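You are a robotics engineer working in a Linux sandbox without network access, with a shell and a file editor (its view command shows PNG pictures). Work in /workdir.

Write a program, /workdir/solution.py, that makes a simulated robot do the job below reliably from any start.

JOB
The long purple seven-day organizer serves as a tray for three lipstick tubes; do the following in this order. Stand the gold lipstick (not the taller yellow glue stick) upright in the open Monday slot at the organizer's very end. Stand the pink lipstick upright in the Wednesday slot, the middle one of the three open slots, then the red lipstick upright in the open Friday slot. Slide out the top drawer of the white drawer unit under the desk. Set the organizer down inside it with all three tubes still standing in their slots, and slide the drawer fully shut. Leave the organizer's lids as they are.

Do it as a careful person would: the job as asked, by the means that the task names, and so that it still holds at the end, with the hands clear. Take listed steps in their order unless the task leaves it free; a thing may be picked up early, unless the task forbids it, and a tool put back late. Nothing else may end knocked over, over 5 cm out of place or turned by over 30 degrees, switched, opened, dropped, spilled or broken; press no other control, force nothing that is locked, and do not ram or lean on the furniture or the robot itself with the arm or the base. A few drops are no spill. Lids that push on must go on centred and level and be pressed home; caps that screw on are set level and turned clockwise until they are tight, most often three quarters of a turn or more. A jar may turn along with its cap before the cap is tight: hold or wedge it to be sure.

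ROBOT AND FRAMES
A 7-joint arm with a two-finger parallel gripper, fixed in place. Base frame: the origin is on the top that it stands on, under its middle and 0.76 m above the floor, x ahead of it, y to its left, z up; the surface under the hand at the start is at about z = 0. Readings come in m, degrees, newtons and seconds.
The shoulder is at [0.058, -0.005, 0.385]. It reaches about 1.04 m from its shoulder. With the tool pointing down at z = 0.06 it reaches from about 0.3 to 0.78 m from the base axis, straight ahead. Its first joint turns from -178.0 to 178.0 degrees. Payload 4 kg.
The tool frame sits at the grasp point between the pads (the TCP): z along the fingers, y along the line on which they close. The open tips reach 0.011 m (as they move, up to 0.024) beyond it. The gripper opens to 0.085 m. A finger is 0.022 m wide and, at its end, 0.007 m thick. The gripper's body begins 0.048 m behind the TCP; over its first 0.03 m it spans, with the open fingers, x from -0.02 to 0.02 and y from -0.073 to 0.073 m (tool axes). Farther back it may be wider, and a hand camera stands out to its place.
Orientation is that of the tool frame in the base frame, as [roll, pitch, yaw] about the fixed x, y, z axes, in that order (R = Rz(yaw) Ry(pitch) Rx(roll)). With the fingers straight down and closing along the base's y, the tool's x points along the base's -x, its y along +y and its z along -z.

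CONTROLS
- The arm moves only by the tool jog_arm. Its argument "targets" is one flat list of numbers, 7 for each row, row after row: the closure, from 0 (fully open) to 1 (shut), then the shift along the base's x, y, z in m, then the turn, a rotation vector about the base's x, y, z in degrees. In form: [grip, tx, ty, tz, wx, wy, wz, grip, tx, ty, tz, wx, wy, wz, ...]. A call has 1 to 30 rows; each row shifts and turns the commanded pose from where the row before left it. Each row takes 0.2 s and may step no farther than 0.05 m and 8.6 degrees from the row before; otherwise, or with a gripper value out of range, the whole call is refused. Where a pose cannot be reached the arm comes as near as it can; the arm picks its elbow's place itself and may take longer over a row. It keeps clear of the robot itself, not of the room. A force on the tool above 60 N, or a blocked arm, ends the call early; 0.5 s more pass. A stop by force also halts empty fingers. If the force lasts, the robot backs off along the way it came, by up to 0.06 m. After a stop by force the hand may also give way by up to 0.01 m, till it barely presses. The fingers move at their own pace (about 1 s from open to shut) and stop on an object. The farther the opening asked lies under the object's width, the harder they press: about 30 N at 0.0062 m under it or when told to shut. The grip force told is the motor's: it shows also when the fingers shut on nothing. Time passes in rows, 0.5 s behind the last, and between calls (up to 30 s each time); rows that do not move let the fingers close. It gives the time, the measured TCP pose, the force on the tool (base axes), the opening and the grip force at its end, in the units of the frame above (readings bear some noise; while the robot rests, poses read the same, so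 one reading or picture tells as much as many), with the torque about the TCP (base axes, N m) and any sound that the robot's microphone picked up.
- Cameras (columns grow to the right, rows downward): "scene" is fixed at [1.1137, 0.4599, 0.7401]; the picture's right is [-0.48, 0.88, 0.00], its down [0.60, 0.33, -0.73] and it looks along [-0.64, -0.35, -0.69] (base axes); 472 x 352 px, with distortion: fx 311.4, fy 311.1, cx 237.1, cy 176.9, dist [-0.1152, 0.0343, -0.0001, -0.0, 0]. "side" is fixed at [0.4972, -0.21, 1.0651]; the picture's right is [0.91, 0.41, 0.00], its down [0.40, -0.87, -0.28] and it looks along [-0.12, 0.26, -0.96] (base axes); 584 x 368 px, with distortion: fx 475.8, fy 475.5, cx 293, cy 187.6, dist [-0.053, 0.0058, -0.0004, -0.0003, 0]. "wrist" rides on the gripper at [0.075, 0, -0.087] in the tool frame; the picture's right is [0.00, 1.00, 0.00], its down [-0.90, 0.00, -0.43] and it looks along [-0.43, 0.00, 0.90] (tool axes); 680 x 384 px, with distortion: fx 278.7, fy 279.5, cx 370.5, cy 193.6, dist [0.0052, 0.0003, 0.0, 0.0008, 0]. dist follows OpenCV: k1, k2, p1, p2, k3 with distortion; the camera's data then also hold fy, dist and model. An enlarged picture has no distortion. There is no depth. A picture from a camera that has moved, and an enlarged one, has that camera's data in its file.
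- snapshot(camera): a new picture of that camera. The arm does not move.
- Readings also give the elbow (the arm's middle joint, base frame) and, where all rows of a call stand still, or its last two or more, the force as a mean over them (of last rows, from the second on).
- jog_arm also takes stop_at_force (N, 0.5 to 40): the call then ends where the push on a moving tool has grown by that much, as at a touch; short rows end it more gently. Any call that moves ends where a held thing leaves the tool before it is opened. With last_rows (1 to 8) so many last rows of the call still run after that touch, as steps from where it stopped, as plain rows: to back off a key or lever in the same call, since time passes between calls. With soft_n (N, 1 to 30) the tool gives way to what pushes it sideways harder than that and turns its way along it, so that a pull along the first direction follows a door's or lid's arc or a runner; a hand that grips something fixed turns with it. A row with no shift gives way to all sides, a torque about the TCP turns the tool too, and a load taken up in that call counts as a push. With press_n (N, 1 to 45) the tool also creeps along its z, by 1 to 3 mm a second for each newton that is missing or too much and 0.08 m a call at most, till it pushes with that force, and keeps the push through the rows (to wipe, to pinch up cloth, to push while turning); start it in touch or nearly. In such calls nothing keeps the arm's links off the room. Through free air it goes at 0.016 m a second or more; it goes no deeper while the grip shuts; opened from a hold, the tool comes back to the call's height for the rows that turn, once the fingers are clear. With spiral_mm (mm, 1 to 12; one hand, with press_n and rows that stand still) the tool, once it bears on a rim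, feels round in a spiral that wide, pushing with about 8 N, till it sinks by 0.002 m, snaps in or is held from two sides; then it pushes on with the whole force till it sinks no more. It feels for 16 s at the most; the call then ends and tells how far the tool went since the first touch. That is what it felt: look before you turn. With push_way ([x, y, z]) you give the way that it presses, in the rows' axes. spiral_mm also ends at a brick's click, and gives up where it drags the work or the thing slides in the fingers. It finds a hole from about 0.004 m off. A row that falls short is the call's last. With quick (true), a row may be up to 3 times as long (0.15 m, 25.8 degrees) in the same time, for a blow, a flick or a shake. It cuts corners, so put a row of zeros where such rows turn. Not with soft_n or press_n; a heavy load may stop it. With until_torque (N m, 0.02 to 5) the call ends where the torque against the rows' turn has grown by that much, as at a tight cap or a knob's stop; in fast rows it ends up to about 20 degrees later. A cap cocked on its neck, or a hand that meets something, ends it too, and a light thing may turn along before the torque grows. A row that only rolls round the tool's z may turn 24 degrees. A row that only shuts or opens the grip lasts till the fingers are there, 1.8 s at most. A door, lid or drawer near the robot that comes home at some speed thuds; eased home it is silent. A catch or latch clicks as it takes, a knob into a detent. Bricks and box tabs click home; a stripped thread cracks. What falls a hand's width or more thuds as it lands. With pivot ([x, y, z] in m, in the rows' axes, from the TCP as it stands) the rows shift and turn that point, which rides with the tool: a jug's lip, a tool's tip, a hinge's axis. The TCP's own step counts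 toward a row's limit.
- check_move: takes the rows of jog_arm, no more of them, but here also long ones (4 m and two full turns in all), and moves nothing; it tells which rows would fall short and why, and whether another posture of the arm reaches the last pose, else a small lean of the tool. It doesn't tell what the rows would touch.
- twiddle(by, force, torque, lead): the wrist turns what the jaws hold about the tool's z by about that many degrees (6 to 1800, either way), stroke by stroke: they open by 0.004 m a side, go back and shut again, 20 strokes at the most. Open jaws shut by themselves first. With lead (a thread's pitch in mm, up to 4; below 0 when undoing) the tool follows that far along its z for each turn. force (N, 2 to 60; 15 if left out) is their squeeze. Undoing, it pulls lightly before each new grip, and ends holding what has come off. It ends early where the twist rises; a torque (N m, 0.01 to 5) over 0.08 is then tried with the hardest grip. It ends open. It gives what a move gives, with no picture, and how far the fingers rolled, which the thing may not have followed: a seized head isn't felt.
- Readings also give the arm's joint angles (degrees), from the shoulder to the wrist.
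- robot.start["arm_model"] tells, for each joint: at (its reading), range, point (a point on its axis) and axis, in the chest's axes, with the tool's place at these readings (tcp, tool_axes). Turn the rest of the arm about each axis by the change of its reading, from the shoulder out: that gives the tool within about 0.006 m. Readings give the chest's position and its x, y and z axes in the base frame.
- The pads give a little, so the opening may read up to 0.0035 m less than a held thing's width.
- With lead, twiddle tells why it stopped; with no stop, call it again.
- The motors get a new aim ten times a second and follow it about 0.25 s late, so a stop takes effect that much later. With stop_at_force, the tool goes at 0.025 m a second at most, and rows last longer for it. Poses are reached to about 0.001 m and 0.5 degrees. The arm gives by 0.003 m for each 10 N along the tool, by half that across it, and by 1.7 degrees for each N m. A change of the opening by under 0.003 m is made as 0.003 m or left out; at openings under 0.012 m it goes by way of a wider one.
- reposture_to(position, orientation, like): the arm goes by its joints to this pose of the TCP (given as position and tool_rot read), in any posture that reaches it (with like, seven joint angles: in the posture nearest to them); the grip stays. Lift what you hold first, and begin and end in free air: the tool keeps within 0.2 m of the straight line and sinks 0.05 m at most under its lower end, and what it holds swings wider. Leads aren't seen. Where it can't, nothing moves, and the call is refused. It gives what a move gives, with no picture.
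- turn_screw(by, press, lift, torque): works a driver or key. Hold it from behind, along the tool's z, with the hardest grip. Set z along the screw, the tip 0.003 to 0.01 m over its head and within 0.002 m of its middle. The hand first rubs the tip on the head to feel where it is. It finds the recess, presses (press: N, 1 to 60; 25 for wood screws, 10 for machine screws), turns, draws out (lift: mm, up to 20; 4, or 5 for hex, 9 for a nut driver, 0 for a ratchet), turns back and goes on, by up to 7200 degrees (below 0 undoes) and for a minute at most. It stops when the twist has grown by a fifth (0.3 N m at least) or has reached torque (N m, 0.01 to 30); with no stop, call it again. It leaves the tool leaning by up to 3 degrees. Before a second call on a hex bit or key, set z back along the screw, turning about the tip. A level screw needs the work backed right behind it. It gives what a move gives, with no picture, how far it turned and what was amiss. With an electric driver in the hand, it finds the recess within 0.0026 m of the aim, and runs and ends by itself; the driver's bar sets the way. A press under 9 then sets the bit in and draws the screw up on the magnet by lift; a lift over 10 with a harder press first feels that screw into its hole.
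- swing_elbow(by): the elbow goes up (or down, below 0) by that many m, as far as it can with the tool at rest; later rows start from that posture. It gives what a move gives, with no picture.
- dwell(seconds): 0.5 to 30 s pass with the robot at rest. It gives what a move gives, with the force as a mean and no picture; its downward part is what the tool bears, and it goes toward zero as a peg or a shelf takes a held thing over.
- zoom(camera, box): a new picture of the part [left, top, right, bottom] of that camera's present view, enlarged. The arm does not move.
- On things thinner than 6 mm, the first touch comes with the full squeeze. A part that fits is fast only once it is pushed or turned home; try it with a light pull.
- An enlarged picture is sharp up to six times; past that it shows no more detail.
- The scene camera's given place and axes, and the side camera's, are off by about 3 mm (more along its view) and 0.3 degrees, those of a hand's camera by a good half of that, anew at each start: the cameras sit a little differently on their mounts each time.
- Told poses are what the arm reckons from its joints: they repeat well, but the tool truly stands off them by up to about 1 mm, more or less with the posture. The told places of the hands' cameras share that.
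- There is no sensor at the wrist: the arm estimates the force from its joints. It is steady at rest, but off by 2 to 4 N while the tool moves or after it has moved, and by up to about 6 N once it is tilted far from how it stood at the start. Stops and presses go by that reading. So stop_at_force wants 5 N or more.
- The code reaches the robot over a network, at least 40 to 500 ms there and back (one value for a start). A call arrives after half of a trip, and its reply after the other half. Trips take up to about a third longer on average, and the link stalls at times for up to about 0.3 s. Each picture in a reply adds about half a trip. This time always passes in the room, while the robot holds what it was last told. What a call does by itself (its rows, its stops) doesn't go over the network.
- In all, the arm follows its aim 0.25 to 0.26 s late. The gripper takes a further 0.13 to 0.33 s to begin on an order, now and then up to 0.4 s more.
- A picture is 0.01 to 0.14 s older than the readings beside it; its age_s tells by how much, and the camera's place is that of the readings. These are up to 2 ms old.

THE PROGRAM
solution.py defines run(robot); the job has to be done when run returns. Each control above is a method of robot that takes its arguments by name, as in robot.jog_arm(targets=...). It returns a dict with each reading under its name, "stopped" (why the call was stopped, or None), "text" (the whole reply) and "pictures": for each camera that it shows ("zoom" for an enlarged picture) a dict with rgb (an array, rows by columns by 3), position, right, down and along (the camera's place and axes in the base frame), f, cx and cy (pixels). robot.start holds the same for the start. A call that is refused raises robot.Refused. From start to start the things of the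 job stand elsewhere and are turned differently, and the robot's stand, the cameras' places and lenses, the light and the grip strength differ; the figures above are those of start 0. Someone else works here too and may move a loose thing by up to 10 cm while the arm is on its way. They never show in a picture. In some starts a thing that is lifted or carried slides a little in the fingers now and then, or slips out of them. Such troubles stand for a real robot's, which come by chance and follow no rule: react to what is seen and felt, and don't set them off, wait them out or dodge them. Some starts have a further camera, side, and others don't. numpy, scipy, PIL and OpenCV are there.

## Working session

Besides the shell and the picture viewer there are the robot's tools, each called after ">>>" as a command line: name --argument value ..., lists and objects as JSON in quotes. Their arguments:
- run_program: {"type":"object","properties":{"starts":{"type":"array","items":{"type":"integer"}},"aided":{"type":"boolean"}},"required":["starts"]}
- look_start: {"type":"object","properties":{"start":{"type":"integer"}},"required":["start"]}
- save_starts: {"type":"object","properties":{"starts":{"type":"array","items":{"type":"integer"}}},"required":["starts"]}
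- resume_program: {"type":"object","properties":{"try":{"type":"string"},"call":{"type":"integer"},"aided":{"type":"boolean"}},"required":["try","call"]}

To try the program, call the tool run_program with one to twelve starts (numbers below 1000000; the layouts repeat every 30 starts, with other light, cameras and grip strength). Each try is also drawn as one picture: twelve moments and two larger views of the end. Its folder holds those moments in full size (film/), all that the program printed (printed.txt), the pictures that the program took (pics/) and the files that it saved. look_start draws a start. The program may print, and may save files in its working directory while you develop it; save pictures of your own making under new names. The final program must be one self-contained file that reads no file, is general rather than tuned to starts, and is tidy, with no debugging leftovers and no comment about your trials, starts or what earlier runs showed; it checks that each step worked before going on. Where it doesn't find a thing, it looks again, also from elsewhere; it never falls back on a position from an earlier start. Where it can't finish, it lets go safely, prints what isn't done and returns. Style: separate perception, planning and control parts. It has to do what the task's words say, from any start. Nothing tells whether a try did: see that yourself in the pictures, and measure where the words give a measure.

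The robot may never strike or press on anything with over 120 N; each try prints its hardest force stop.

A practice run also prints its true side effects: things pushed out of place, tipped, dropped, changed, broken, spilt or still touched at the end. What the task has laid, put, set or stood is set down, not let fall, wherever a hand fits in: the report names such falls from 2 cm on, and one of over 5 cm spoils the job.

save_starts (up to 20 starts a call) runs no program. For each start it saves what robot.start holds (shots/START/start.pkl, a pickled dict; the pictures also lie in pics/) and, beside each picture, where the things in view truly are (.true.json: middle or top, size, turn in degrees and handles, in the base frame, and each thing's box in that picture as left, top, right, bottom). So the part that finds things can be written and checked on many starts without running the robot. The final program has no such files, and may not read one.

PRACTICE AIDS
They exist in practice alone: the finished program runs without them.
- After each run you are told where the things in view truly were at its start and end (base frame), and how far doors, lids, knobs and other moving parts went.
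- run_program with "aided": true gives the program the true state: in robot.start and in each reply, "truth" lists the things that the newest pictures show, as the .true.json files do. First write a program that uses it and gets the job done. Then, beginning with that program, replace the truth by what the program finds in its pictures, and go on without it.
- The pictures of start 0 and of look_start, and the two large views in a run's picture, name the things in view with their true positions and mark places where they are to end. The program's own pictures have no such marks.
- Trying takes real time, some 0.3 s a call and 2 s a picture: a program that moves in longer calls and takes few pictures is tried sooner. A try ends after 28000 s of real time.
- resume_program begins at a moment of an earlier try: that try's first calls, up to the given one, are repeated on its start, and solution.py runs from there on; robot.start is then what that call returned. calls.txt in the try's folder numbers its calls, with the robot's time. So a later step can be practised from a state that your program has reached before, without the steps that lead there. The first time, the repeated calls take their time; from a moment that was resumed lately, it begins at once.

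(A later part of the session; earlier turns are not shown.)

View /tmp/end_067.png

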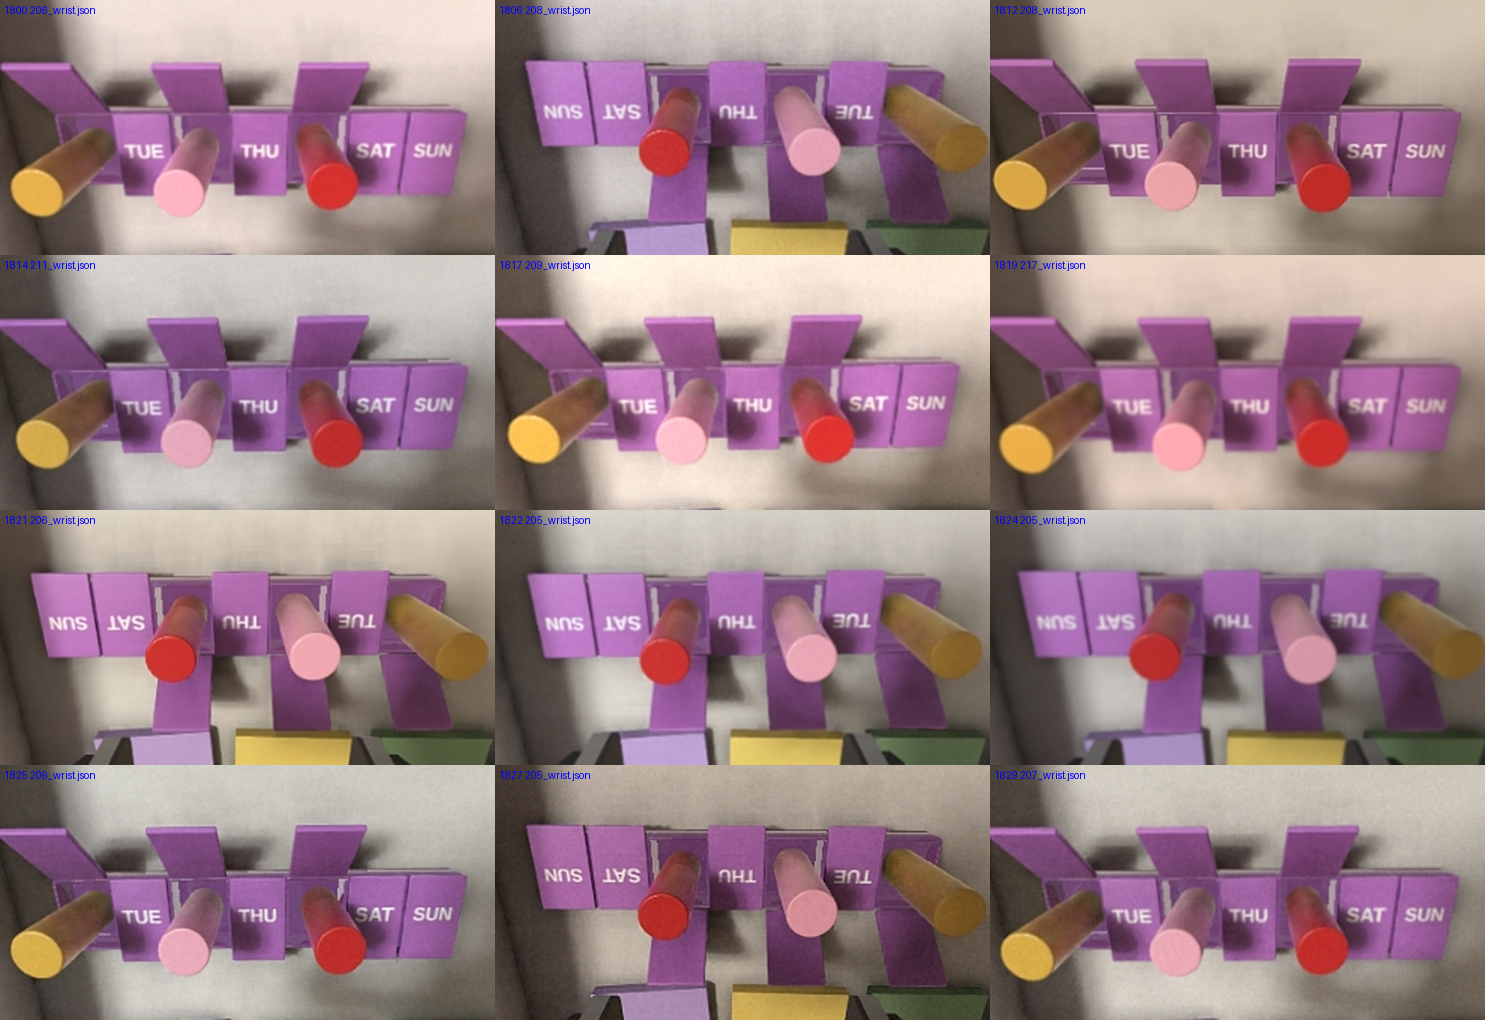

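View /tmp/end_063.png

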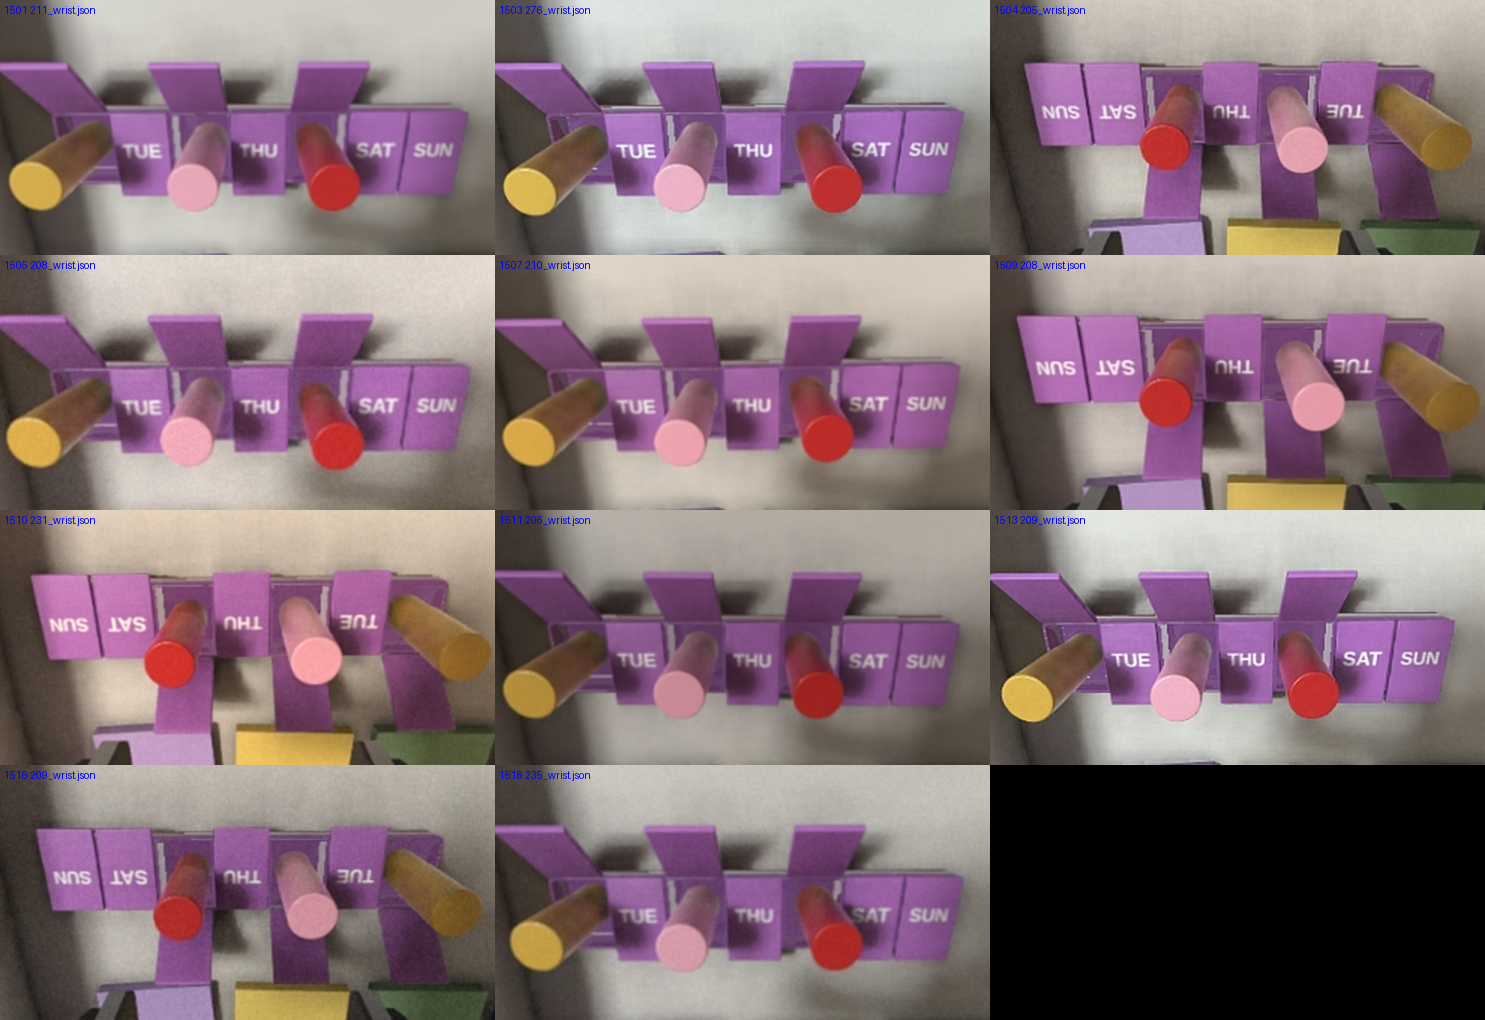

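>>> run_program --starts '[2101,2102,2103,2104,2105,2107,2108,2109,2110,2111,2113,2115]'

```text
start 2101: the program ran to its end; ended at 365 s after 205 calls; force stops 0; side effects: none; picture: runs/068_start2101/film.png
truly, at the start (base frame, m): lipstick middle [0.49, -0.05, 0.033], turned 0.0 degrees; pill organizer Monday cell top [0.632, 0.11, 0.004], turned -13.0 degrees; lipstick middle [0.65, -0.06, 0.033], turned 0.0 degrees; pill organizer Wednesday cell top [0.693, 0.096, 0.004], turned -13.0 degrees; lipstick middle [0.47, 0.04, 0.033], turned 0.0 degrees; pill organizer Friday cell top [0.753, 0.082, 0.004], turned -13.0 degrees; desk top drawer middle [0.765, -0.13, -0.171], slid to 0.0 (shut 0.0, open 0.447); pill organizer middle [0.723, 0.089, 0.01], turned -13.0 degrees
truly, at the end (base frame, m): desk top drawer middle [0.765, -0.13, -0.171], slid to 0.0 (shut 0.0, open 0.447); pill organizer middle [0.665, -0.031, -0.196], turned 0.0 degrees; pill organizer wednesday lid middle [0.634, 0.003, -0.167], turned to 125.0 degrees (shut 0.0, open 125.0); pill organizer monday lid middle [0.572, 0.003, -0.167], turned to 125.0 degrees (shut 0.0, open 125.0); pill organizer friday lid middle [0.696, 0.004, -0.167], turned to 125.0 degrees (shut 0.0, open 125.0); lipstick cap middle [0.575, -0.031, -0.151], turned 88.0 degrees; lipstick cap middle [0.63, -0.035, -0.151], turned 15.0 degrees; eraser middle [0.87, 0.01, 0.006], turned -150.0 degrees; crumpled paper middle [0.919, 0.076, 0.023], turned 40.0 degrees; pill organizer tuesday lid middle [0.603, -0.034, -0.184], turned to -0.0 degrees (shut 0.0, open 125.0); pill organizer thursday lid middle [0.665, -0.034, -0.184], turned to -0.0 degrees (shut 0.0, open 125.0);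 pill organizer saturday lid middle [0.727, -0.033, -0.184], turned to -0.0 degrees (shut 0.0, open 125.0); pill organizer sunday lid middle [0.758, -0.033, -0.184], turned to -0.0 degrees (shut 0.0, open 125.0); blank coaster middle [0.72, -0.14, 0.003], turned 0.0 degrees; seal embosser lever middle [0.58, -0.168, 0.046], turned to -0.0 degrees (shut 0.0, open 7.0); crumpled paper middle [1.0, 0.08, 0.023], turned 0.0 degrees
truly, parts that move: desk top drawer slides from 0 (shut) to 447 (open) mm: 0 at the start, 0 to 299.4 on the way, 0 at the end; pill organizer monday lid turns from 0 (shut) to 125 (open) degrees: 125 at the start, 125 to 125 on the way, 125 at the end; pill organizer wednesday lid turns from 0 (shut) to 125 (open) degrees: 125 at the start, 125 to 125 on the way, 125 at the end; pill organizer tuesday lid turns from 0 (shut) to 125 (open) degrees: -0 at the start, -0 to -0 on the way, -0 at the end; pill organizer friday lid turns from 0 (shut) to 125 (open) degrees: 125 at the start, 125 to 125 on the way, 125 at the end; pill organizer thursday lid turns from 0 (shut) to 125 (open) degrees: -0 at the start, -0 to -0 on the way, -0 at the end; pill organizer saturday lid turns from 0 (shut) to 125 (open) degrees: -0 at the start, -0 to -0 on the way, -0 at the end; seal embosser lever turns from 0 (shut) to 7 (open) degrees: -0 at the start, -0 to -0 on the way, -0 at the end
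The job is done.

start 2102: the program ran to its end; ended at 436 s after 207 calls; force stops 0; side effects: none; picture: runs/068_start2102/film.png
truly, at the start (base frame, m): lipstick middle [0.44, -0.05, 0.033], turned 0.0 degrees; pill organizer Monday cell top [0.502, 0.074, 0.004], turned 7.0 degrees; lipstick middle [0.6, -0.06, 0.033], turned 0.0 degrees; pill organizer Wednesday cell top [0.563, 0.082, 0.004], turned 7.0 degrees; lipstick middle [0.42, 0.04, 0.033], turned 0.0 degrees; pill organizer Friday cell top [0.625, 0.09, 0.004], turned 7.0 degrees; desk top drawer middle [0.715, -0.13, -0.171], slid to 0.0 (shut 0.0, open 0.447); pill organizer middle [0.594, 0.086, 0.01], turned 7.0 degrees; lipstick cap middle [0.6, -0.06, 0.052], turned 0.0 degrees; lipstick cap middle [0.44, -0.05, 0.052], turned 0.0 degrees; seal embosser lever middle [0.53, -0.168, 0.046], turned to -0.0 degrees (shut 0.0, open 7.0); lipstick cap middle [0.42, 0.04, 0.052], turned 0.0 degrees; badge press lever middle [0.38, -0.207, 0.117], turned to -0.0 degrees (shut 0.0, open 21.0); pill organizer tuesday lid middle [0.533, 0.075, 0.022], turned to -0.0 degrees (shut 0.0, open 125.0); pill organizer monday lid middle [0.497, 0.108, 0.039], turned to 125.0 degrees (shut 0.0, open 125.0); pill organizer wednesday lid middle [0.559, 0.116, 0.039], turned to 125.0 degrees (shut 0.0, open 125.0)
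truly, at the end (base frame, m): lipstick middle [0.524, -0.033, -0.169], turned 83.0 degrees; lipstick middle [0.586, -0.034, -0.169], turned 83.0 degrees; desk top drawer middle [0.715, -0.13, -0.171], slid to 0.0 (shut 0.0, open 0.447); pill organizer middle [0.617, -0.035, -0.196], turned 0.0 degrees; pill organizer wednesday lid middle [0.585, -0.001, -0.167], turned to 125.0 degrees (shut 0.0, open 125.0); pill organizer monday lid middle [0.523, -0.001, -0.167], turned to 125.0 degrees (shut 0.0, open 125.0); pill organizer friday lid middle [0.647, -0.001, -0.167], turned to 125.0 degrees (shut 0.0, open 125.0); lipstick cap middle [0.586, -0.034, -0.151], turned 83.0 degrees; lipstick cap middle [0.524, -0.033, -0.151], turned 83.0 degrees; lipstick cap middle [0.649, -0.035, -0.151], turned -53.0 degrees; eraser middle [0.82, 0.01, 0.006], turned -150.0 degrees; crumpled paper middle [0.869, 0.076, 0.023], turned 40.0 degrees; pill organizer tuesday lid middle [0.555, -0.038, -0.184], turned to -0.0 degrees (shut 0.0, open 125.0); pill organizer thursday lid middle [0.617, -0.038, -0.184], turned to -0.0 degrees (shut 0.0, open 125.0); pill organizer saturday lid middle [0.679, -0.038, -0.184], turned to -0.0 degrees (shut 0.0, open 125.0); pill organizer sunday lid middle [0.71, -0.037, -0.184], turned to -0.0 degrees (shut 0.0, open 125.0)
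truly, parts that move: desk top drawer slides from 0 (shut) to 447 (open) mm: 0 at the start, 0 to 299.2 on the way, 0 at the end; seal embosser lever turns from 0 (shut) to 7 (open) degrees: -0 at the start, -0 to -0 on the way, -0 at the end; badge press lever turns from 0 (shut) to 21 (open) degrees: -0 at the start, -0 to -0 on the way, -0 at the end; pill organizer tuesday lid turns from 0 (shut) to 125 (open) degrees: -0 at the start, -0 to -0 on the way, -0 at the end; pill organizer monday lid turns from 0 (shut) to 125 (open) degrees: 125 at the start, 125 to 125 on the way, 125 at the end; pill organizer wednesday lid turns from 0 (shut) to 125 (open) degrees: 125 at the start, 125 to 125 on the way, 125 at the end; pill organizer friday lid turns from 0 (shut) to 125 (open) degrees: 125 at the start, 125 to 125 on the way, 125 at the end; pill organizer thursday lid turns from 0 (shut) to 125 (open) degrees: -0 at the start, -0 to -0 on the way, -0 at the end
The job is done.

start 2103: the program ran to its end; ended at 393 s after 205 calls; force stops 0; side effects: none; picture: runs/068_start2103/film.png
truly, at the start (base frame, m): lipstick middle [0.39, -0.05, 0.033], turned 0.0 degrees; pill organizer Monday cell top [0.486, 0.08, 0.004], turned -22.0 degrees; lipstick middle [0.55, -0.06, 0.033], turned 0.0 degrees; pill organizer Wednesday cell top [0.543, 0.057, 0.004], turned -22.0 degrees; lipstick middle [0.37, 0.04, 0.033], turned 0.0 degrees; pill organizer Friday cell top [0.601, 0.033, 0.004], turned -22.0 degrees; desk top drawer middle [0.665, -0.13, -0.171], slid to 0.0 (shut 0.0, open 0.447); pill organizer middle [0.572, 0.045, 0.01], turned -22.0 degrees; pill organizer monday lid middle [0.499, 0.112, 0.039], turned to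 125.0 degrees (shut 0.0, open 125.0); pill organizer wednesday lid middle [0.556, 0.088, 0.039], turned to 125.0 degrees (shut 0.0, open 125.0); pill organizer tuesday lid middle [0.513, 0.066, 0.022], turned to -0.0 degrees (shut 0.0, open 125.0); lipstick cap middle [0.37, 0.04, 0.052], turned 0.0 degrees; pill organizer friday lid middle [0.614, 0.065, 0.039], turned to 125.0 degrees (shut 0.0, open 125.0); pill organizer thursday lid middle [0.571, 0.042, 0.022], turned to -0.0 degrees (shut 0.0, open 125.0); lipstick cap middle [0.39, -0.05, 0.052], turned 0.0 degrees; pill organizer saturday lid middle [0.628, 0.019, 0.022], turned to -0.0 degrees (shut 0.0, open 125.0)
truly, at the end (base frame, m): desk top drawer middle [0.665, -0.13, -0.171], slid to 0.0 (shut 0.0, open 0.447); pill organizer middle [0.565, -0.032, -0.196], turned 0.0 degrees; pill organizer wednesday lid middle [0.534, 0.002, -0.167], turned to 125.0 degrees (shut 0.0, open 125.0); pill organizer monday lid middle [0.472, 0.002, -0.167], turned to 125.0 degrees (shut 0.0, open 125.0); pill organizer friday lid middle [0.596, 0.003, -0.167], turned to 125.0 degrees (shut 0.0, open 125.0); lipstick cap middle [0.535, -0.031, -0.151], turned 82.0 degrees; lipstick cap middle [0.472, -0.031, -0.151], turned 97.0 degrees; lipstick cap middle [0.598, -0.032, -0.151], turned 82.0 degrees; eraser middle [0.77, 0.01, 0.006], turned -150.0 degrees; crumpled paper middle [0.819, 0.076, 0.023], turned 40.0 degrees; pill organizer tuesday lid middle [0.503, -0.035, -0.184], turned to -0.0 degrees (shut 0.0, open 125.0); pill organizer thursday lid middle [0.565, -0.035, -0.184], turned to -0.0 degrees (shut 0.0, open 125.0); pill organizer saturday lid middle [0.627, -0.034, -0.184], turned to -0.0 degrees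 (shut 0.0, open 125.0); pill organizer sunday lid middle [0.658, -0.034, -0.184], turned to -0.0 degrees (shut 0.0, open 125.0); blank coaster middle [0.62, -0.14, 0.003], turned 0.0 degrees; seal embosser lever middle [0.48, -0.168, 0.046], turned to -0.0 degrees (shut 0.0, open 7.0)
truly, parts that move: desk top drawer slides from 0 (shut) to 447 (open) mm: 0 at the start, 0 to 299.4 on the way, 0 at the end; pill organizer monday lid turns from 0 (shut) to 125 (open) degrees: 125 at the start, 125 to 125 on the way, 125 at the end; pill organizer wednesday lid turns from 0 (shut) to 125 (open) degrees: 125 at the start, 125 to 125 on the way, 125 at the end; pill organizer tuesday lid turns from 0 (shut) to 125 (open) degrees: -0 at the start, -0 to -0 on the way, -0 at the end; pill organizer friday lid turns from 0 (shut) to 125 (open) degrees: 125 at the start, 125 to 125 on the way, 125 at the end; pill organizer thursday lid turns from 0 (shut) to 125 (open) degrees: -0 at the start, -0 to -0 on the way, -0 at the end; pill organizer saturday lid turns from 0 (shut) to 125 (open) degrees: -0 at the start, -0 to -0 on the way, -0 at the end; badge press lever turns from 0 (shut) to 21 (open) degrees: -0 at the start, -0 to -0 on the way, -0 at the end
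The job is done.

start 2104: the program ran to its end; ended at 413 s after 204 calls; force stops 0; side effects: none; picture: runs/068_start2104/film.png
truly, at the start (base frame, m): lipstick middle [0.44, -0.05, 0.033], turned 0.0 degrees; pill organizer Monday cell top [0.707, 0.097, 0.004], turned -153.0 degrees; lipstick middle [0.6, -0.06, 0.033], turned 0.0 degrees; pill organizer Wednesday cell top [0.652, 0.069, 0.004], turned -153.0 degrees; lipstick middle [0.42, 0.04, 0.033], turned 0.0 degrees; pill organizer Friday cell top [0.596, 0.041, 0.004], turned -153.0 degrees; desk top drawer middle [0.715, -0.13, -0.171], slid to 0.0 (shut 0.0, open 0.447); pill organizer middle [0.624, 0.055, 0.01], turned -153.0 degrees; badge press lever middle [0.38, -0.207, 0.117], turned to -0.0 degrees (shut 0.0, open 21.0); seal embosser lever middle [0.53, -0.168, 0.046], turned to -0.0 degrees (shut 0.0, open 7.0); lipstick cap middle [0.6, -0.06, 0.052], turned 0.0 degrees; lipstick cap middle [0.44, -0.05, 0.052], turned 0.0 degrees; seal embosser middle [0.53, -0.19, 0.02], turned 180.0 degrees; badge press middle [0.38, -0.25, 0.07], turned 180.0 degrees; pill organizer friday lid middle [0.612, 0.011, 0.039], turned to 125.0 degrees (shut 0.0, open 125.0); pill organizer sunday lid middle [0.54, 0.015, 0.022], turned to -0.0 degrees (shut 0.0, open 125.0)
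truly, at the end (base frame, m): desk top drawer middle [0.715, -0.13, -0.171], slid to 0.0 (shut 0.0, open 0.447); pill organizer middle [0.614, -0.03, -0.196], turned 180.0 degrees; lipstick cap middle [0.584, -0.031, -0.151], turned -87.0 degrees; lipstick cap middle [0.646, -0.032, -0.151], turned -87.0 degrees; eraser middle [0.82, 0.01, 0.006], turned -150.0 degrees; pill organizer saturday lid middle [0.552, -0.027, -0.184], turned to -0.0 degrees (shut 0.0, open 125.0); pill organizer thursday lid middle [0.614, -0.027, -0.184], turned to -0.0 degrees (shut 0.0, open 125.0); crumpled paper middle [0.869, 0.076, 0.023], turned 40.0 degrees; pill organizer sunday lid middle [0.521, -0.027, -0.184], turned to -0.0 degrees (shut 0.0, open 125.0); lipstick cap middle [0.704, -0.032, -0.151], turned -146.0 degrees; pill organizer tuesday lid middle [0.676, -0.028, -0.184], turned to -0.0 degrees (shut 0.0, open 125.0); pill organizer friday lid middle [0.583, -0.064, -0.167], turned to 125.0 degrees (shut 0.0, open 125.0); pill organizer wednesday lid middle [0.645, -0.065, -0.167], turned to 125.0 degrees (shut 0.0, open 125.0); pill organizer monday lid middle [0.707, -0.065, -0.167], turned to 125.0 degrees (shut 0.0, open 125.0); blank coaster middle [0.67, -0.14, 0.003], turned 0.0 degrees; seal embosser lever middle [0.53, -0.168, 0.046], turned to -0.0 degrees (shut 0.0, open 7.0)
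truly, parts that move: desk top drawer slides from 0 (shut) to 447 (open) mm: 0 at the start, 0 to 300 on the way, 0 at the end; badge press lever turns from 0 (shut) to 21 (open) degrees: -0 at the start, -0 to -0 on the way, -0 at the end; seal embosser lever turns from 0 (shut) to 7 (open) degrees: -0 at the start, -0 to -0 on the way, -0 at the end; pill organizer friday lid turns from 0 (shut) to 125 (open) degrees: 125 at the start, 125 to 125 on the way, 125 at the end; pill organizer sunday lid turns from 0 (shut) to 125 (open) degrees: -0 at the start, -0 to -0 on the way, -0 at the end; pill organizer saturday lid turns from 0 (shut) to 125 (open) degrees: -0 at the start, -0 to -0 on the way, -0 at the end; pill organizer thursday lid turns from 0 (shut) to 125 (open) degrees: -0 at the start, -0 to -0 on the way, -0 at the end; pill organizer wednesday lid turns from 0 (shut) to 125 (open) degrees: 125 at the start, 125 to 125 on the way, 125 at the end
The job is done.

start 2105: the program ran to its end; ended at 451 s after 214 calls; force stops 0; side effects: none; picture: runs/068_start2105/film.png
truly, at the start (base frame, m): lipstick middle [0.49, -0.05, 0.033], turned 0.0 degrees; pill organizer Monday cell top [0.522, 0.064, 0.004], turned -5.0 degrees; lipstick middle [0.65, -0.06, 0.033], turned 0.0 degrees; pill organizer Wednesday cell top [0.584, 0.058, 0.004], turned -5.0 degrees; lipstick middle [0.47, 0.04, 0.033], turned 0.0 degrees; pill organizer Friday cell top [0.646, 0.052, 0.004], turned -5.0 degrees; desk top drawer middle [0.765, -0.13, -0.171], slid to 0.0 (shut 0.0, open 0.447); pill organizer middle [0.615, 0.055, 0.01], turned -5.0 degrees; lipstick cap middle [0.49, -0.05, 0.052], turned 0.0 degrees; lipstick cap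 middle [0.65, -0.06, 0.052], turned 0.0 degrees; badge press lever middle [0.43, -0.207, 0.117], turned to -0.0 degrees (shut 0.0, open 21.0); seal embosser lever middle [0.58, -0.168, 0.046], turned to -0.0 degrees (shut 0.0, open 7.0); lipstick cap middle [0.47, 0.04, 0.052], turned 0.0 degrees; pill organizer tuesday lid middle [0.553, 0.058, 0.022], turned to -0.0 degrees (shut 0.0, open 125.0); pill organizer wednesday lid middle [0.587, 0.092, 0.039], turned to 125.0 degrees (shut 0.0, open 125.0); pill organizer thursday lid middle [0.615, 0.052, 0.022], turned to -0.0 degrees (shut 0.0, open 125.0)
truly, at the end (base frame, m): lipstick middle [0.576, -0.031, -0.169], turned 81.0 degrees; lipstick middle [0.635, -0.031, -0.169], turned -54.0 degrees; lipstick middle [0.697, -0.031, -0.169], turned 96.0 degrees; desk top drawer middle [0.765, -0.13, -0.171], slid to 0.0 (shut 0.0, open 0.447); pill organizer middle [0.666, -0.031, -0.196], turned 0.0 degrees; pill organizer wednesday lid middle [0.635, 0.003, -0.167], turned to 125.0 degrees (shut 0.0, open 125.0); pill organizer monday lid middle [0.573, 0.002, -0.167], turned to 125.0 degrees (shut 0.0, open 125.0); pill organizer friday lid middle [0.697, 0.003, -0.167], turned to 125.0 degrees (shut 0.0, open 125.0); lipstick cap middle [0.635, -0.031, -0.151], turned -54.0 degrees; lipstick cap middle [0.576, -0.031, -0.151], turned 81.0 degrees; lipstick cap middle [0.697, -0.031, -0.151], turned 96.0 degrees; eraser middle [0.87, 0.01, 0.006], turned -150.0 degrees; crumpled paper middle [0.919, 0.076, 0.023], turned 40.0 degrees; pill organizer tuesday lid middle [0.604, -0.035, -0.184], turned to -0.0 degrees (shut 0.0, open 125.0); pill organizer thursday lid middle [0.666, -0.034, -0.184], turned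 to -0.0 degrees (shut 0.0, open 125.0); pill organizer saturday lid middle [0.728, -0.034, -0.184], turned to -0.0 degrees (shut 0.0, open 125.0)
truly, parts that move: desk top drawer slides from 0 (shut) to 447 (open) mm: 0 at the start, 0 to 300.8 on the way, 0 at the end; badge press lever turns from 0 (shut) to 21 (open) degrees: -0 at the start, -0 to -0 on the way, -0 at the end; seal embosser lever turns from 0 (shut) to 7 (open) degrees: -0 at the start, -0 to -0 on the way, -0 at the end; pill organizer tuesday lid turns from 0 (shut) to 125 (open) degrees: -0 at the start, -0 to -0 on the way, -0 at the end; pill organizer wednesday lid turns from 0 (shut) to 125 (open) degrees: 125 at the start, 125 to 125 on the way, 125 at the end; pill organizer thursday lid turns from 0 (shut) to 125 (open) degrees: -0 at the start, -0 to 0.9 on the way, -0 at the end; pill organizer monday lid turns from 0 (shut) to 125 (open) degrees: 125 at the start, 125 to 125 on the way, 125 at the end; pill organizer friday lid turns from 0 (shut) to 125 (open) degrees: 125 at the start, 125 to 125 on the way, 125 at the end
The job is done.

start 2107: the program ran to its end; ended at 380 s after 206 calls; force stops 0; side effects: none; picture: runs/068_start2107/film.png
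truly, at the start (base frame, m): lipstick middle [0.44, -0.05, 0.033], turned 0.0 degrees; pill organizer Monday cell top [0.528, 0.06, 0.004], turned -16.0 degrees; lipstick middle [0.6, -0.06, 0.033], turned 0.0 degrees; pill organizer Wednesday cell top [0.587, 0.043, 0.004], turned -16.0 degrees; lipstick middle [0.42, 0.04, 0.033], turned 0.0 degrees; pill organizer Friday cell top [0.647, 0.025, 0.004], turned -16.0 degrees; desk top drawer middle [0.715, -0.13, -0.171], slid to 0.0 (shut 0.0, open 0.447); pill organizer middle [0.617, 0.034, 0.01], turned -16.0 degrees; pill organizer monday lid middle [0.537, 0.092, 0.039], turned to 125.0 degrees (shut 0.0, open 125.0); pill organizer wednesday lid middle [0.597, 0.075, 0.039], turned to 125.0 degrees (shut 0.0, open 125.0); lipstick cap middle [0.42, 0.04, 0.052], turned 0.0 degrees; pill organizer tuesday lid middle [0.557, 0.048, 0.022], turned to -0.0 degrees (shut 0.0, open 125.0); pill organizer friday lid middle [0.656, 0.058, 0.039], turned to 125.0 degrees (shut 0.0, open 125.0); pill organizer thursday lid middle [0.616, 0.031, 0.022], turned to -0.0 degrees (shut 0.0, open 125.0); lipstick cap middle [0.44, -0.05, 0.052], turned 0.0 degrees; lipstick cap middle [0.6, -0.06, 0.052], turned 0.0 degrees
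truly, at the end (base frame, m): desk top drawer middle [0.715, -0.13, -0.171], slid to 0.0 (shut 0.0, open 0.447); pill organizer middle [0.617, -0.031, -0.196], turned 0.0 degrees; pill organizer wednesday lid middle [0.586, 0.003, -0.167], turned to 125.0 degrees (shut 0.0, open 125.0); pill organizer monday lid middle [0.524, 0.002, -0.167], turned to 125.0 degrees (shut 0.0, open 125.0); pill organizer friday lid middle [0.648, 0.003, -0.167], turned to 125.0 degrees (shut 0.0, open 125.0); lipstick cap middle [0.587, -0.03, -0.151], turned 91.0 degrees; lipstick cap middle [0.527, -0.031, -0.151], turned 91.0 degrees; lipstick cap middle [0.649, -0.031, -0.151], turned 91.0 degrees; eraser middle [0.82, 0.01, 0.006], turned -150.0 degrees; crumpled paper middle [0.869, 0.076, 0.023], turned 40.0 degrees; pill organizer tuesday lid middle [0.555, -0.035, -0.184], turned to -0.0 degrees (shut 0.0, open 125.0); pill organizer thursday lid middle [0.617, -0.034, -0.184], turned to -0.0 degrees (shut 0.0, open 125.0); pill organizer saturday lid middle [0.679, -0.034, -0.184], turned to -0.0 degrees (shut 0.0, open 125.0); pill organizer sunday lid middle [0.71, -0.034, -0.184], turned to -0.0 degrees (shut 0.0, open 125.0); blank coaster middle [0.67, -0.14, 0.003], turned 0.0 degrees; seal embosser lever middle [0.53, -0.168, 0.046], turned to -0.0 degrees (shut 0.0, open 7.0)
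truly, parts that move: desk top drawer slides from 0 (shut) to 447 (open) mm: 0 at the start, 0 to 301 on the way, 0 at the end; pill organizer monday lid turns from 0 (shut) to 125 (open) degrees: 125 at the start, 125 to 125 on the way, 125 at the end; pill organizer wednesday lid turns from 0 (shut) to 125 (open) degrees: 125 at the start, 125 to 125 on the way, 125 at the end; pill organizer tuesday lid turns from 0 (shut) to 125 (open) degrees: -0 at the start, -0 to -0 on the way, -0 at the end; pill organizer friday lid turns from 0 (shut) to 125 (open) degrees: 125 at the start, 125 to 125 on the way, 125 at the end; pill organizer thursday lid turns from 0 (shut) to 125 (open) degrees: -0 at the start, -0 to -0 on the way, -0 at the end; badge press lever turns from 0 (shut) to 21 (open) degrees: -0 at the start, -0 to -0 on the way, -0 at the end; seal embosser lever turns from 0 (shut) to 7 (open) degrees: -0 at the start, -0 to -0 on the way, -0 at the end
The job is done.

start 2108: the program ran to its end; ended at 345 s after 204 calls; force stops 0; side effects: none; picture: runs/068_start2108/film.png
truly, at the start (base frame, m): lipstick middle [0.44, -0.05, 0.033], turned 0.0 degrees; pill organizer Monday cell top [0.519, 0.097, 0.004], turned -82.0 degrees; lipstick middle [0.6, -0.06, 0.033], turned 0.0 degrees; pill organizer Wednesday cell top [0.528, 0.036, 0.004], turned -82.0 degrees; lipstick middle [0.42, 0.04, 0.033], turned 0.0 degrees; pill organizer Friday cell top [0.538, -0.026, 0.004], turned -82.0 degrees; desk top drawer middle [0.715, -0.13, -0.171], slid to 0.0 (shut 0.0, open 0.447); pill organizer middle [0.533, 0.005, 0.01], turned -82.0 degrees; lipstick cap middle [0.42, 0.04, 0.052], turned 0.0 degrees; pill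 organizer monday lid middle [0.553, 0.102, 0.039], turned to 125.0 degrees (shut 0.0, open 125.0)
truly, at the end (base frame, m): desk top drawer middle [0.715, -0.13, -0.171], slid to 0.0 (shut 0.0, open 0.447); pill organizer middle [0.616, -0.031, -0.196], turned 0.0 degrees; pill organizer wednesday lid middle [0.585, 0.003, -0.167], turned to 125.0 degrees (shut 0.0, open 125.0); pill organizer monday lid middle [0.523, 0.003, -0.167], turned to 125.0 degrees (shut 0.0, open 125.0); pill organizer friday lid middle [0.647, 0.003, -0.167], turned to 125.0 degrees (shut 0.0, open 125.0); lipstick cap middle [0.586, -0.031, -0.151], turned 126.0 degrees; lipstick cap middle [0.523, -0.032, -0.151], turned 97.0 degrees; lipstick cap middle [0.647, -0.03, -0.151], turned 97.0 degrees; eraser middle [0.82, 0.01, 0.006], turned -150.0 degrees; crumpled paper middle [0.869, 0.076, 0.023], turned 40.0 degrees; pill organizer tuesday lid middle [0.554, -0.034, -0.184], turned to -0.0 degrees (shut 0.0, open 125.0); pill organizer thursday lid middle [0.616, -0.034, -0.184], turned to 0.0 degrees (shut 0.0, open 125.0); pill organizer saturday lid middle [0.678, -0.034, -0.184], turned to -0.0 degrees (shut 0.0, open 125.0); pill organizer sunday lid middle [0.709, -0.034, -0.184], turned to -0.0 degrees (shut 0.0, open 125.0); blank coaster middle [0.67, -0.14, 0.003], turned 0.0 degrees; seal embosser lever middle [0.53, -0.168, 0.046], turned to -0.0 degrees (shut 0.0, open 7.0)
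truly, parts that move: desk top drawer slides from 0 (shut) to 447 (open) mm: 0 at the start, 0 to 300.1 on the way, 0 at the end; pill organizer monday lid turns from 0 (shut) to 125 (open) degrees: 125 at the start, 125 to 125 on the way, 125 at the end; pill organizer wednesday lid turns from 0 (shut) to 125 (open) degrees: 125 at the start, 125 to 125 on the way, 125 at the end; pill organizer tuesday lid turns from 0 (shut) to 125 (open) degrees: -0 at the start, -0 to -0 on the way, -0 at the end; pill organizer thursday lid turns from 0 (shut) to 125 (open) degrees: -0 at the start, -0 to 0.1 on the way, 0 at the end; pill organizer friday lid turns from 0 (shut) to 125 (open) degrees: 125 at the start, 125 to 125 on the way, 125 at the end; badge press lever turns from 0 (shut) to 21 (open) degrees: -0 at the start, -0 to -0 on the way, -0 at the end; seal embosser lever turns from 0 (shut) to 7 (open) degrees: -0 at the start, -0 to -0 on the way, -0 at the end
The job is done.

start 2109: the program ran to its end; ended at 369 s after 204 calls; force stops 0; side effects: none; picture: runs/068_start2109/film.png
truly, at the start (base frame, m): lipstick middle [0.44, -0.05, 0.033], turned 0.0 degrees; pill organizer Monday cell top [0.684, 0.069, 0.004], turned -168.0 degrees; lipstick middle [0.6, -0.06, 0.033], turned 0.0 degrees; pill organizer Wednesday cell top [0.623, 0.056, 0.004], turned -168.0 degrees; lipstick middle [0.42, 0.04, 0.033], turned 0.0 degrees; pill organizer Friday cell top [0.563, 0.044, 0.004], turned -168.0 degrees; desk top drawer middle [0.715, -0.13, -0.171], slid to 0.0 (shut 0.0, open 0.447); pill organizer middle [0.593, 0.05, 0.01], turned -168.0 degrees
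truly, at the end (base frame, m): desk top drawer middle [0.715, -0.13, -0.171], slid to 0.0 (shut 0.0, open 0.447); pill organizer middle [0.616, -0.035, -0.196], turned 180.0 degrees; lipstick cap middle [0.585, -0.036, -0.151], turned -86.0 degrees; lipstick cap middle [0.65, -0.035, -0.151], turned -87.0 degrees; eraser middle [0.82, 0.01, 0.006], turned -150.0 degrees; crumpled paper middle [0.869, 0.076, 0.023], turned 40.0 degrees; pill organizer saturday lid middle [0.554, -0.032, -0.184], turned to -0.0 degrees (shut 0.0, open 125.0); pill organizer thursday lid middle [0.616, -0.032, -0.184], turned to 0.0 degrees (shut 0.0, open 125.0); pill organizer sunday lid middle [0.523, -0.032, -0.184], turned to -0.0 degrees (shut 0.0, open 125.0); lipstick cap middle [0.705, -0.035, -0.151], turned -87.0 degrees; pill organizer tuesday lid middle [0.678, -0.032, -0.184], turned to -0.0 degrees (shut 0.0, open 125.0); pill organizer friday lid middle [0.584, -0.069, -0.167], turned to 125.0 degrees (shut 0.0, open 125.0); pill organizer wednesday lid middle [0.646, -0.069, -0.167], turned to 125.0 degrees (shut 0.0, open 125.0); blank coaster middle [0.67, -0.14, 0.003], turned 0.0 degrees; pill organizer monday lid middle [0.708, -0.069, -0.167], turned to 125.0 degrees (shut 0.0, open 125.0); seal embosser lever middle [0.53, -0.168, 0.046], turned to -0.0 degrees (shut 0.0, open 7.0)
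truly, parts that move: desk top drawer slides from 0 (shut) to 447 (open) mm: 0 at the start, 0 to 299.5 on the way, 0 at the end; pill organizer friday lid turns from 0 (shut) to 125 (open) degrees: 125 at the start, 125 to 125 on the way, 125 at the end; pill organizer saturday lid turns from 0 (shut) to 125 (open) degrees: -0 at the start, -0 to -0 on the way, -0 at the end; pill organizer sunday lid turns from 0 (shut) to 125 (open) degrees: -0 at the start, -0 to -0 on the way, -0 at the end; pill organizer thursday lid turns from 0 (shut) to 125 (open) degrees: -0 at the start, -0 to 0.1 on the way, 0 at the end; pill organizer wednesday lid turns from 0 (shut) to 125 (open) degrees: 125 at the start, 125 to 125 on the way, 125 at the end; pill organizer tuesday lid turns from 0 (shut) to 125 (open) degrees: -0 at the start, -0 to -0 on the way, -0 at the end; badge press lever turns from 0 (shut) to 21 (open) degrees: -0 at the start, -0 to -0 on the way, -0 at the end
The job is done.

start 2110: the program ran to its end; ended at 359 s after 204 calls; force stops 0; side effects: none; picture: runs/068_start2110/film.png
truly, at the start (base frame, m): lipstick middle [0.39, -0.05, 0.033], turned 0.0 degrees; pill organizer Monday cell top [0.71, 0.099, 0.004], turned -168.0 degrees; lipstick middle [0.55, -0.06, 0.033], turned 0.0 degrees; pill organizer Wednesday cell top [0.649, 0.086, 0.004], turned -168.0 degrees; lipstick middle [0.37, 0.04, 0.033], turned 0.0 degrees; pill organizer Friday cell top [0.589, 0.074, 0.004], turned -168.0 degrees; desk top drawer middle [0.665, -0.13, -0.171], slid to 0.0 (shut 0.0, open 0.447); pill organizer middle [0.619, 0.08, 0.01], turned -168.0 degrees; lipstick cap middle [0.55, -0.06, 0.052], turned 0.0 degrees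; pill organizer friday lid middle [0.596, 0.04, 0.039], turned to 125.0 degrees (shut 0.0, open 125.0); lipstick cap middle [0.39, -0.05, 0.052], turned 0.0 degrees; seal embosser lever middle [0.48, -0.168, 0.046], turned to -0.0 degrees (shut 0.0, open 7.0); pill organizer sunday lid middle [0.527, 0.064, 0.022], turned to -0.0 degrees (shut 0.0, open 125.0); pill organizer wednesday lid middle [0.656, 0.053, 0.039], turned to 125.0 degrees (shut 0.0, open 125.0); pill organizer saturday lid middle [0.558, 0.07, 0.022], turned to -0.0 degrees (shut 0.0, open 125.0); lipstick cap middle [0.37, 0.04, 0.052], turned 0.0 degrees
truly, at the end (base frame, m): lipstick middle [0.659, -0.034, -0.169], turned -116.0 degrees; lipstick middle [0.531, -0.033, -0.169], turned -87.0 degrees; desk top drawer middle [0.665, -0.13, -0.171], slid to 0.0 (shut 0.0, open 0.447); pill organizer middle [0.566, -0.032, -0.196], turned -180.0 degrees; lipstick cap middle [0.531, -0.033, -0.151], turned -87.0 degrees; lipstick cap middle [0.597, -0.032, -0.151], turned -87.0 degrees; eraser middle [0.77, 0.01, 0.006], turned -150.0 degrees; crumpled paper middle [0.819, 0.076, 0.023], turned 40.0 degrees; pill organizer saturday lid middle [0.504, -0.029, -0.184], turned to -0.0 degrees (shut 0.0, open 125.0); pill organizer thursday lid middle [0.566, -0.029, -0.184], turned to -0.0 degrees (shut 0.0, open 125.0); pill organizer sunday lid middle [0.473, -0.029, -0.184], turned to -0.0 degrees (shut 0.0, open 125.0); lipstick cap middle [0.659, -0.034, -0.151], turned -116.0 degrees; pill organizer tuesday lid middle [0.628, -0.028, -0.184], turned to -0.0 degrees (shut 0.0, open 125.0); pill organizer friday lid middle [0.535, -0.066, -0.167], turned to 125.0 degrees (shut 0.0, open 125.0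); pill organizer wednesday lid middle [0.597, -0.065, -0.167], turned to 125.0 degrees (shut 0.0, open 125.0); pill organizer monday lid middle [0.659, -0.065, -0.167], turned to 125.0 degrees (shut 0.0, open 125.0)
truly, parts that move: desk top drawer slides from 0 (shut) to 447 (open) mm: 0 at the start, 0 to 299.8 on the way, 0 at the end; pill organizer friday lid turns from 0 (shut) to 125 (open) degrees: 125 at the start, 125 to 125 on the way, 125 at the end; seal embosser lever turns from 0 (shut) to 7 (open) degrees: -0 at the start, -0 to -0 on the way, -0 at the end; pill organizer sunday lid turns from 0 (shut) to 125 (open) degrees: -0 at the start, -0 to -0 on the way, -0 at the end; pill organizer wednesday lid turns from 0 (shut) to 125 (open) degrees: 125 at the start, 125 to 125 on the way, 125 at the end; pill organizer saturday lid turns from 0 (shut) to 125 (open) degrees: -0 at the start, -0 to -0 on the way, -0 at the end; badge press lever turns from 0 (shut) to 21 (open) degrees: -0 at the start, -0 to -0 on the way, -0 at the end; pill organizer thursday lid turns from 0 (shut) to 125 (open) degrees: -0 at the start, -0 to 0.5 on the way, -0 at the end
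The job is done.

start 2111: the program ran to its end; ended at 367 s after 207 calls; force stops 0; side effects: none; picture: runs/068_start2111/film.png
truly, at the start (base frame, m): lipstick middle [0.44, -0.05, 0.033], turned 0.0 degrees; pill organizer Monday cell top [0.546, 0.04, 0.004], turned -15.0 degrees; lipstick middle [0.6, -0.06, 0.033], turned 0.0 degrees; pill organizer Wednesday cell top [0.606, 0.023, 0.004], turned -15.0 degrees; lipstick middle [0.42, 0.04, 0.033], turned 0.0 degrees; pill organizer Friday cell top [0.666, 0.007, 0.004], turned -15.0 degrees; desk top drawer middle [0.715, -0.13, -0.171], slid to 0.0 (shut 0.0, open 0.447); pill organizer middle [0.636, 0.015, 0.01], turned -15.0 degrees; lipstick cap middle [0.6, -0.06, 0.052], turned 0.0 degrees; lipstick cap middle [0.44, -0.05, 0.052], turned 0.0 degrees; pill organizer wednesday lid middle [0.615, 0.056, 0.039], turned to 125.0 degrees (shut 0.0, open 125.0); pill organizer monday lid middle [0.555, 0.072, 0.039], turned to 125.0 degrees (shut 0.0, open 125.0); pill organizer tuesday lid middle [0.575, 0.028, 0.022], turned to -0.0 degrees (shut 0.0, open 125.0); seal embosser lever middle [0.53, -0.168, 0.046], turned to -0.0 degrees (shut 0.0, open 7.0); pill organizer friday lid middle [0.675, 0.04, 0.039], turned to 125.0 degrees (shut 0.0, open 125.0); pill organizer thursday lid middle [0.635, 0.012, 0.022], turned to -0.0 degrees (shut 0.0, open 125.0)
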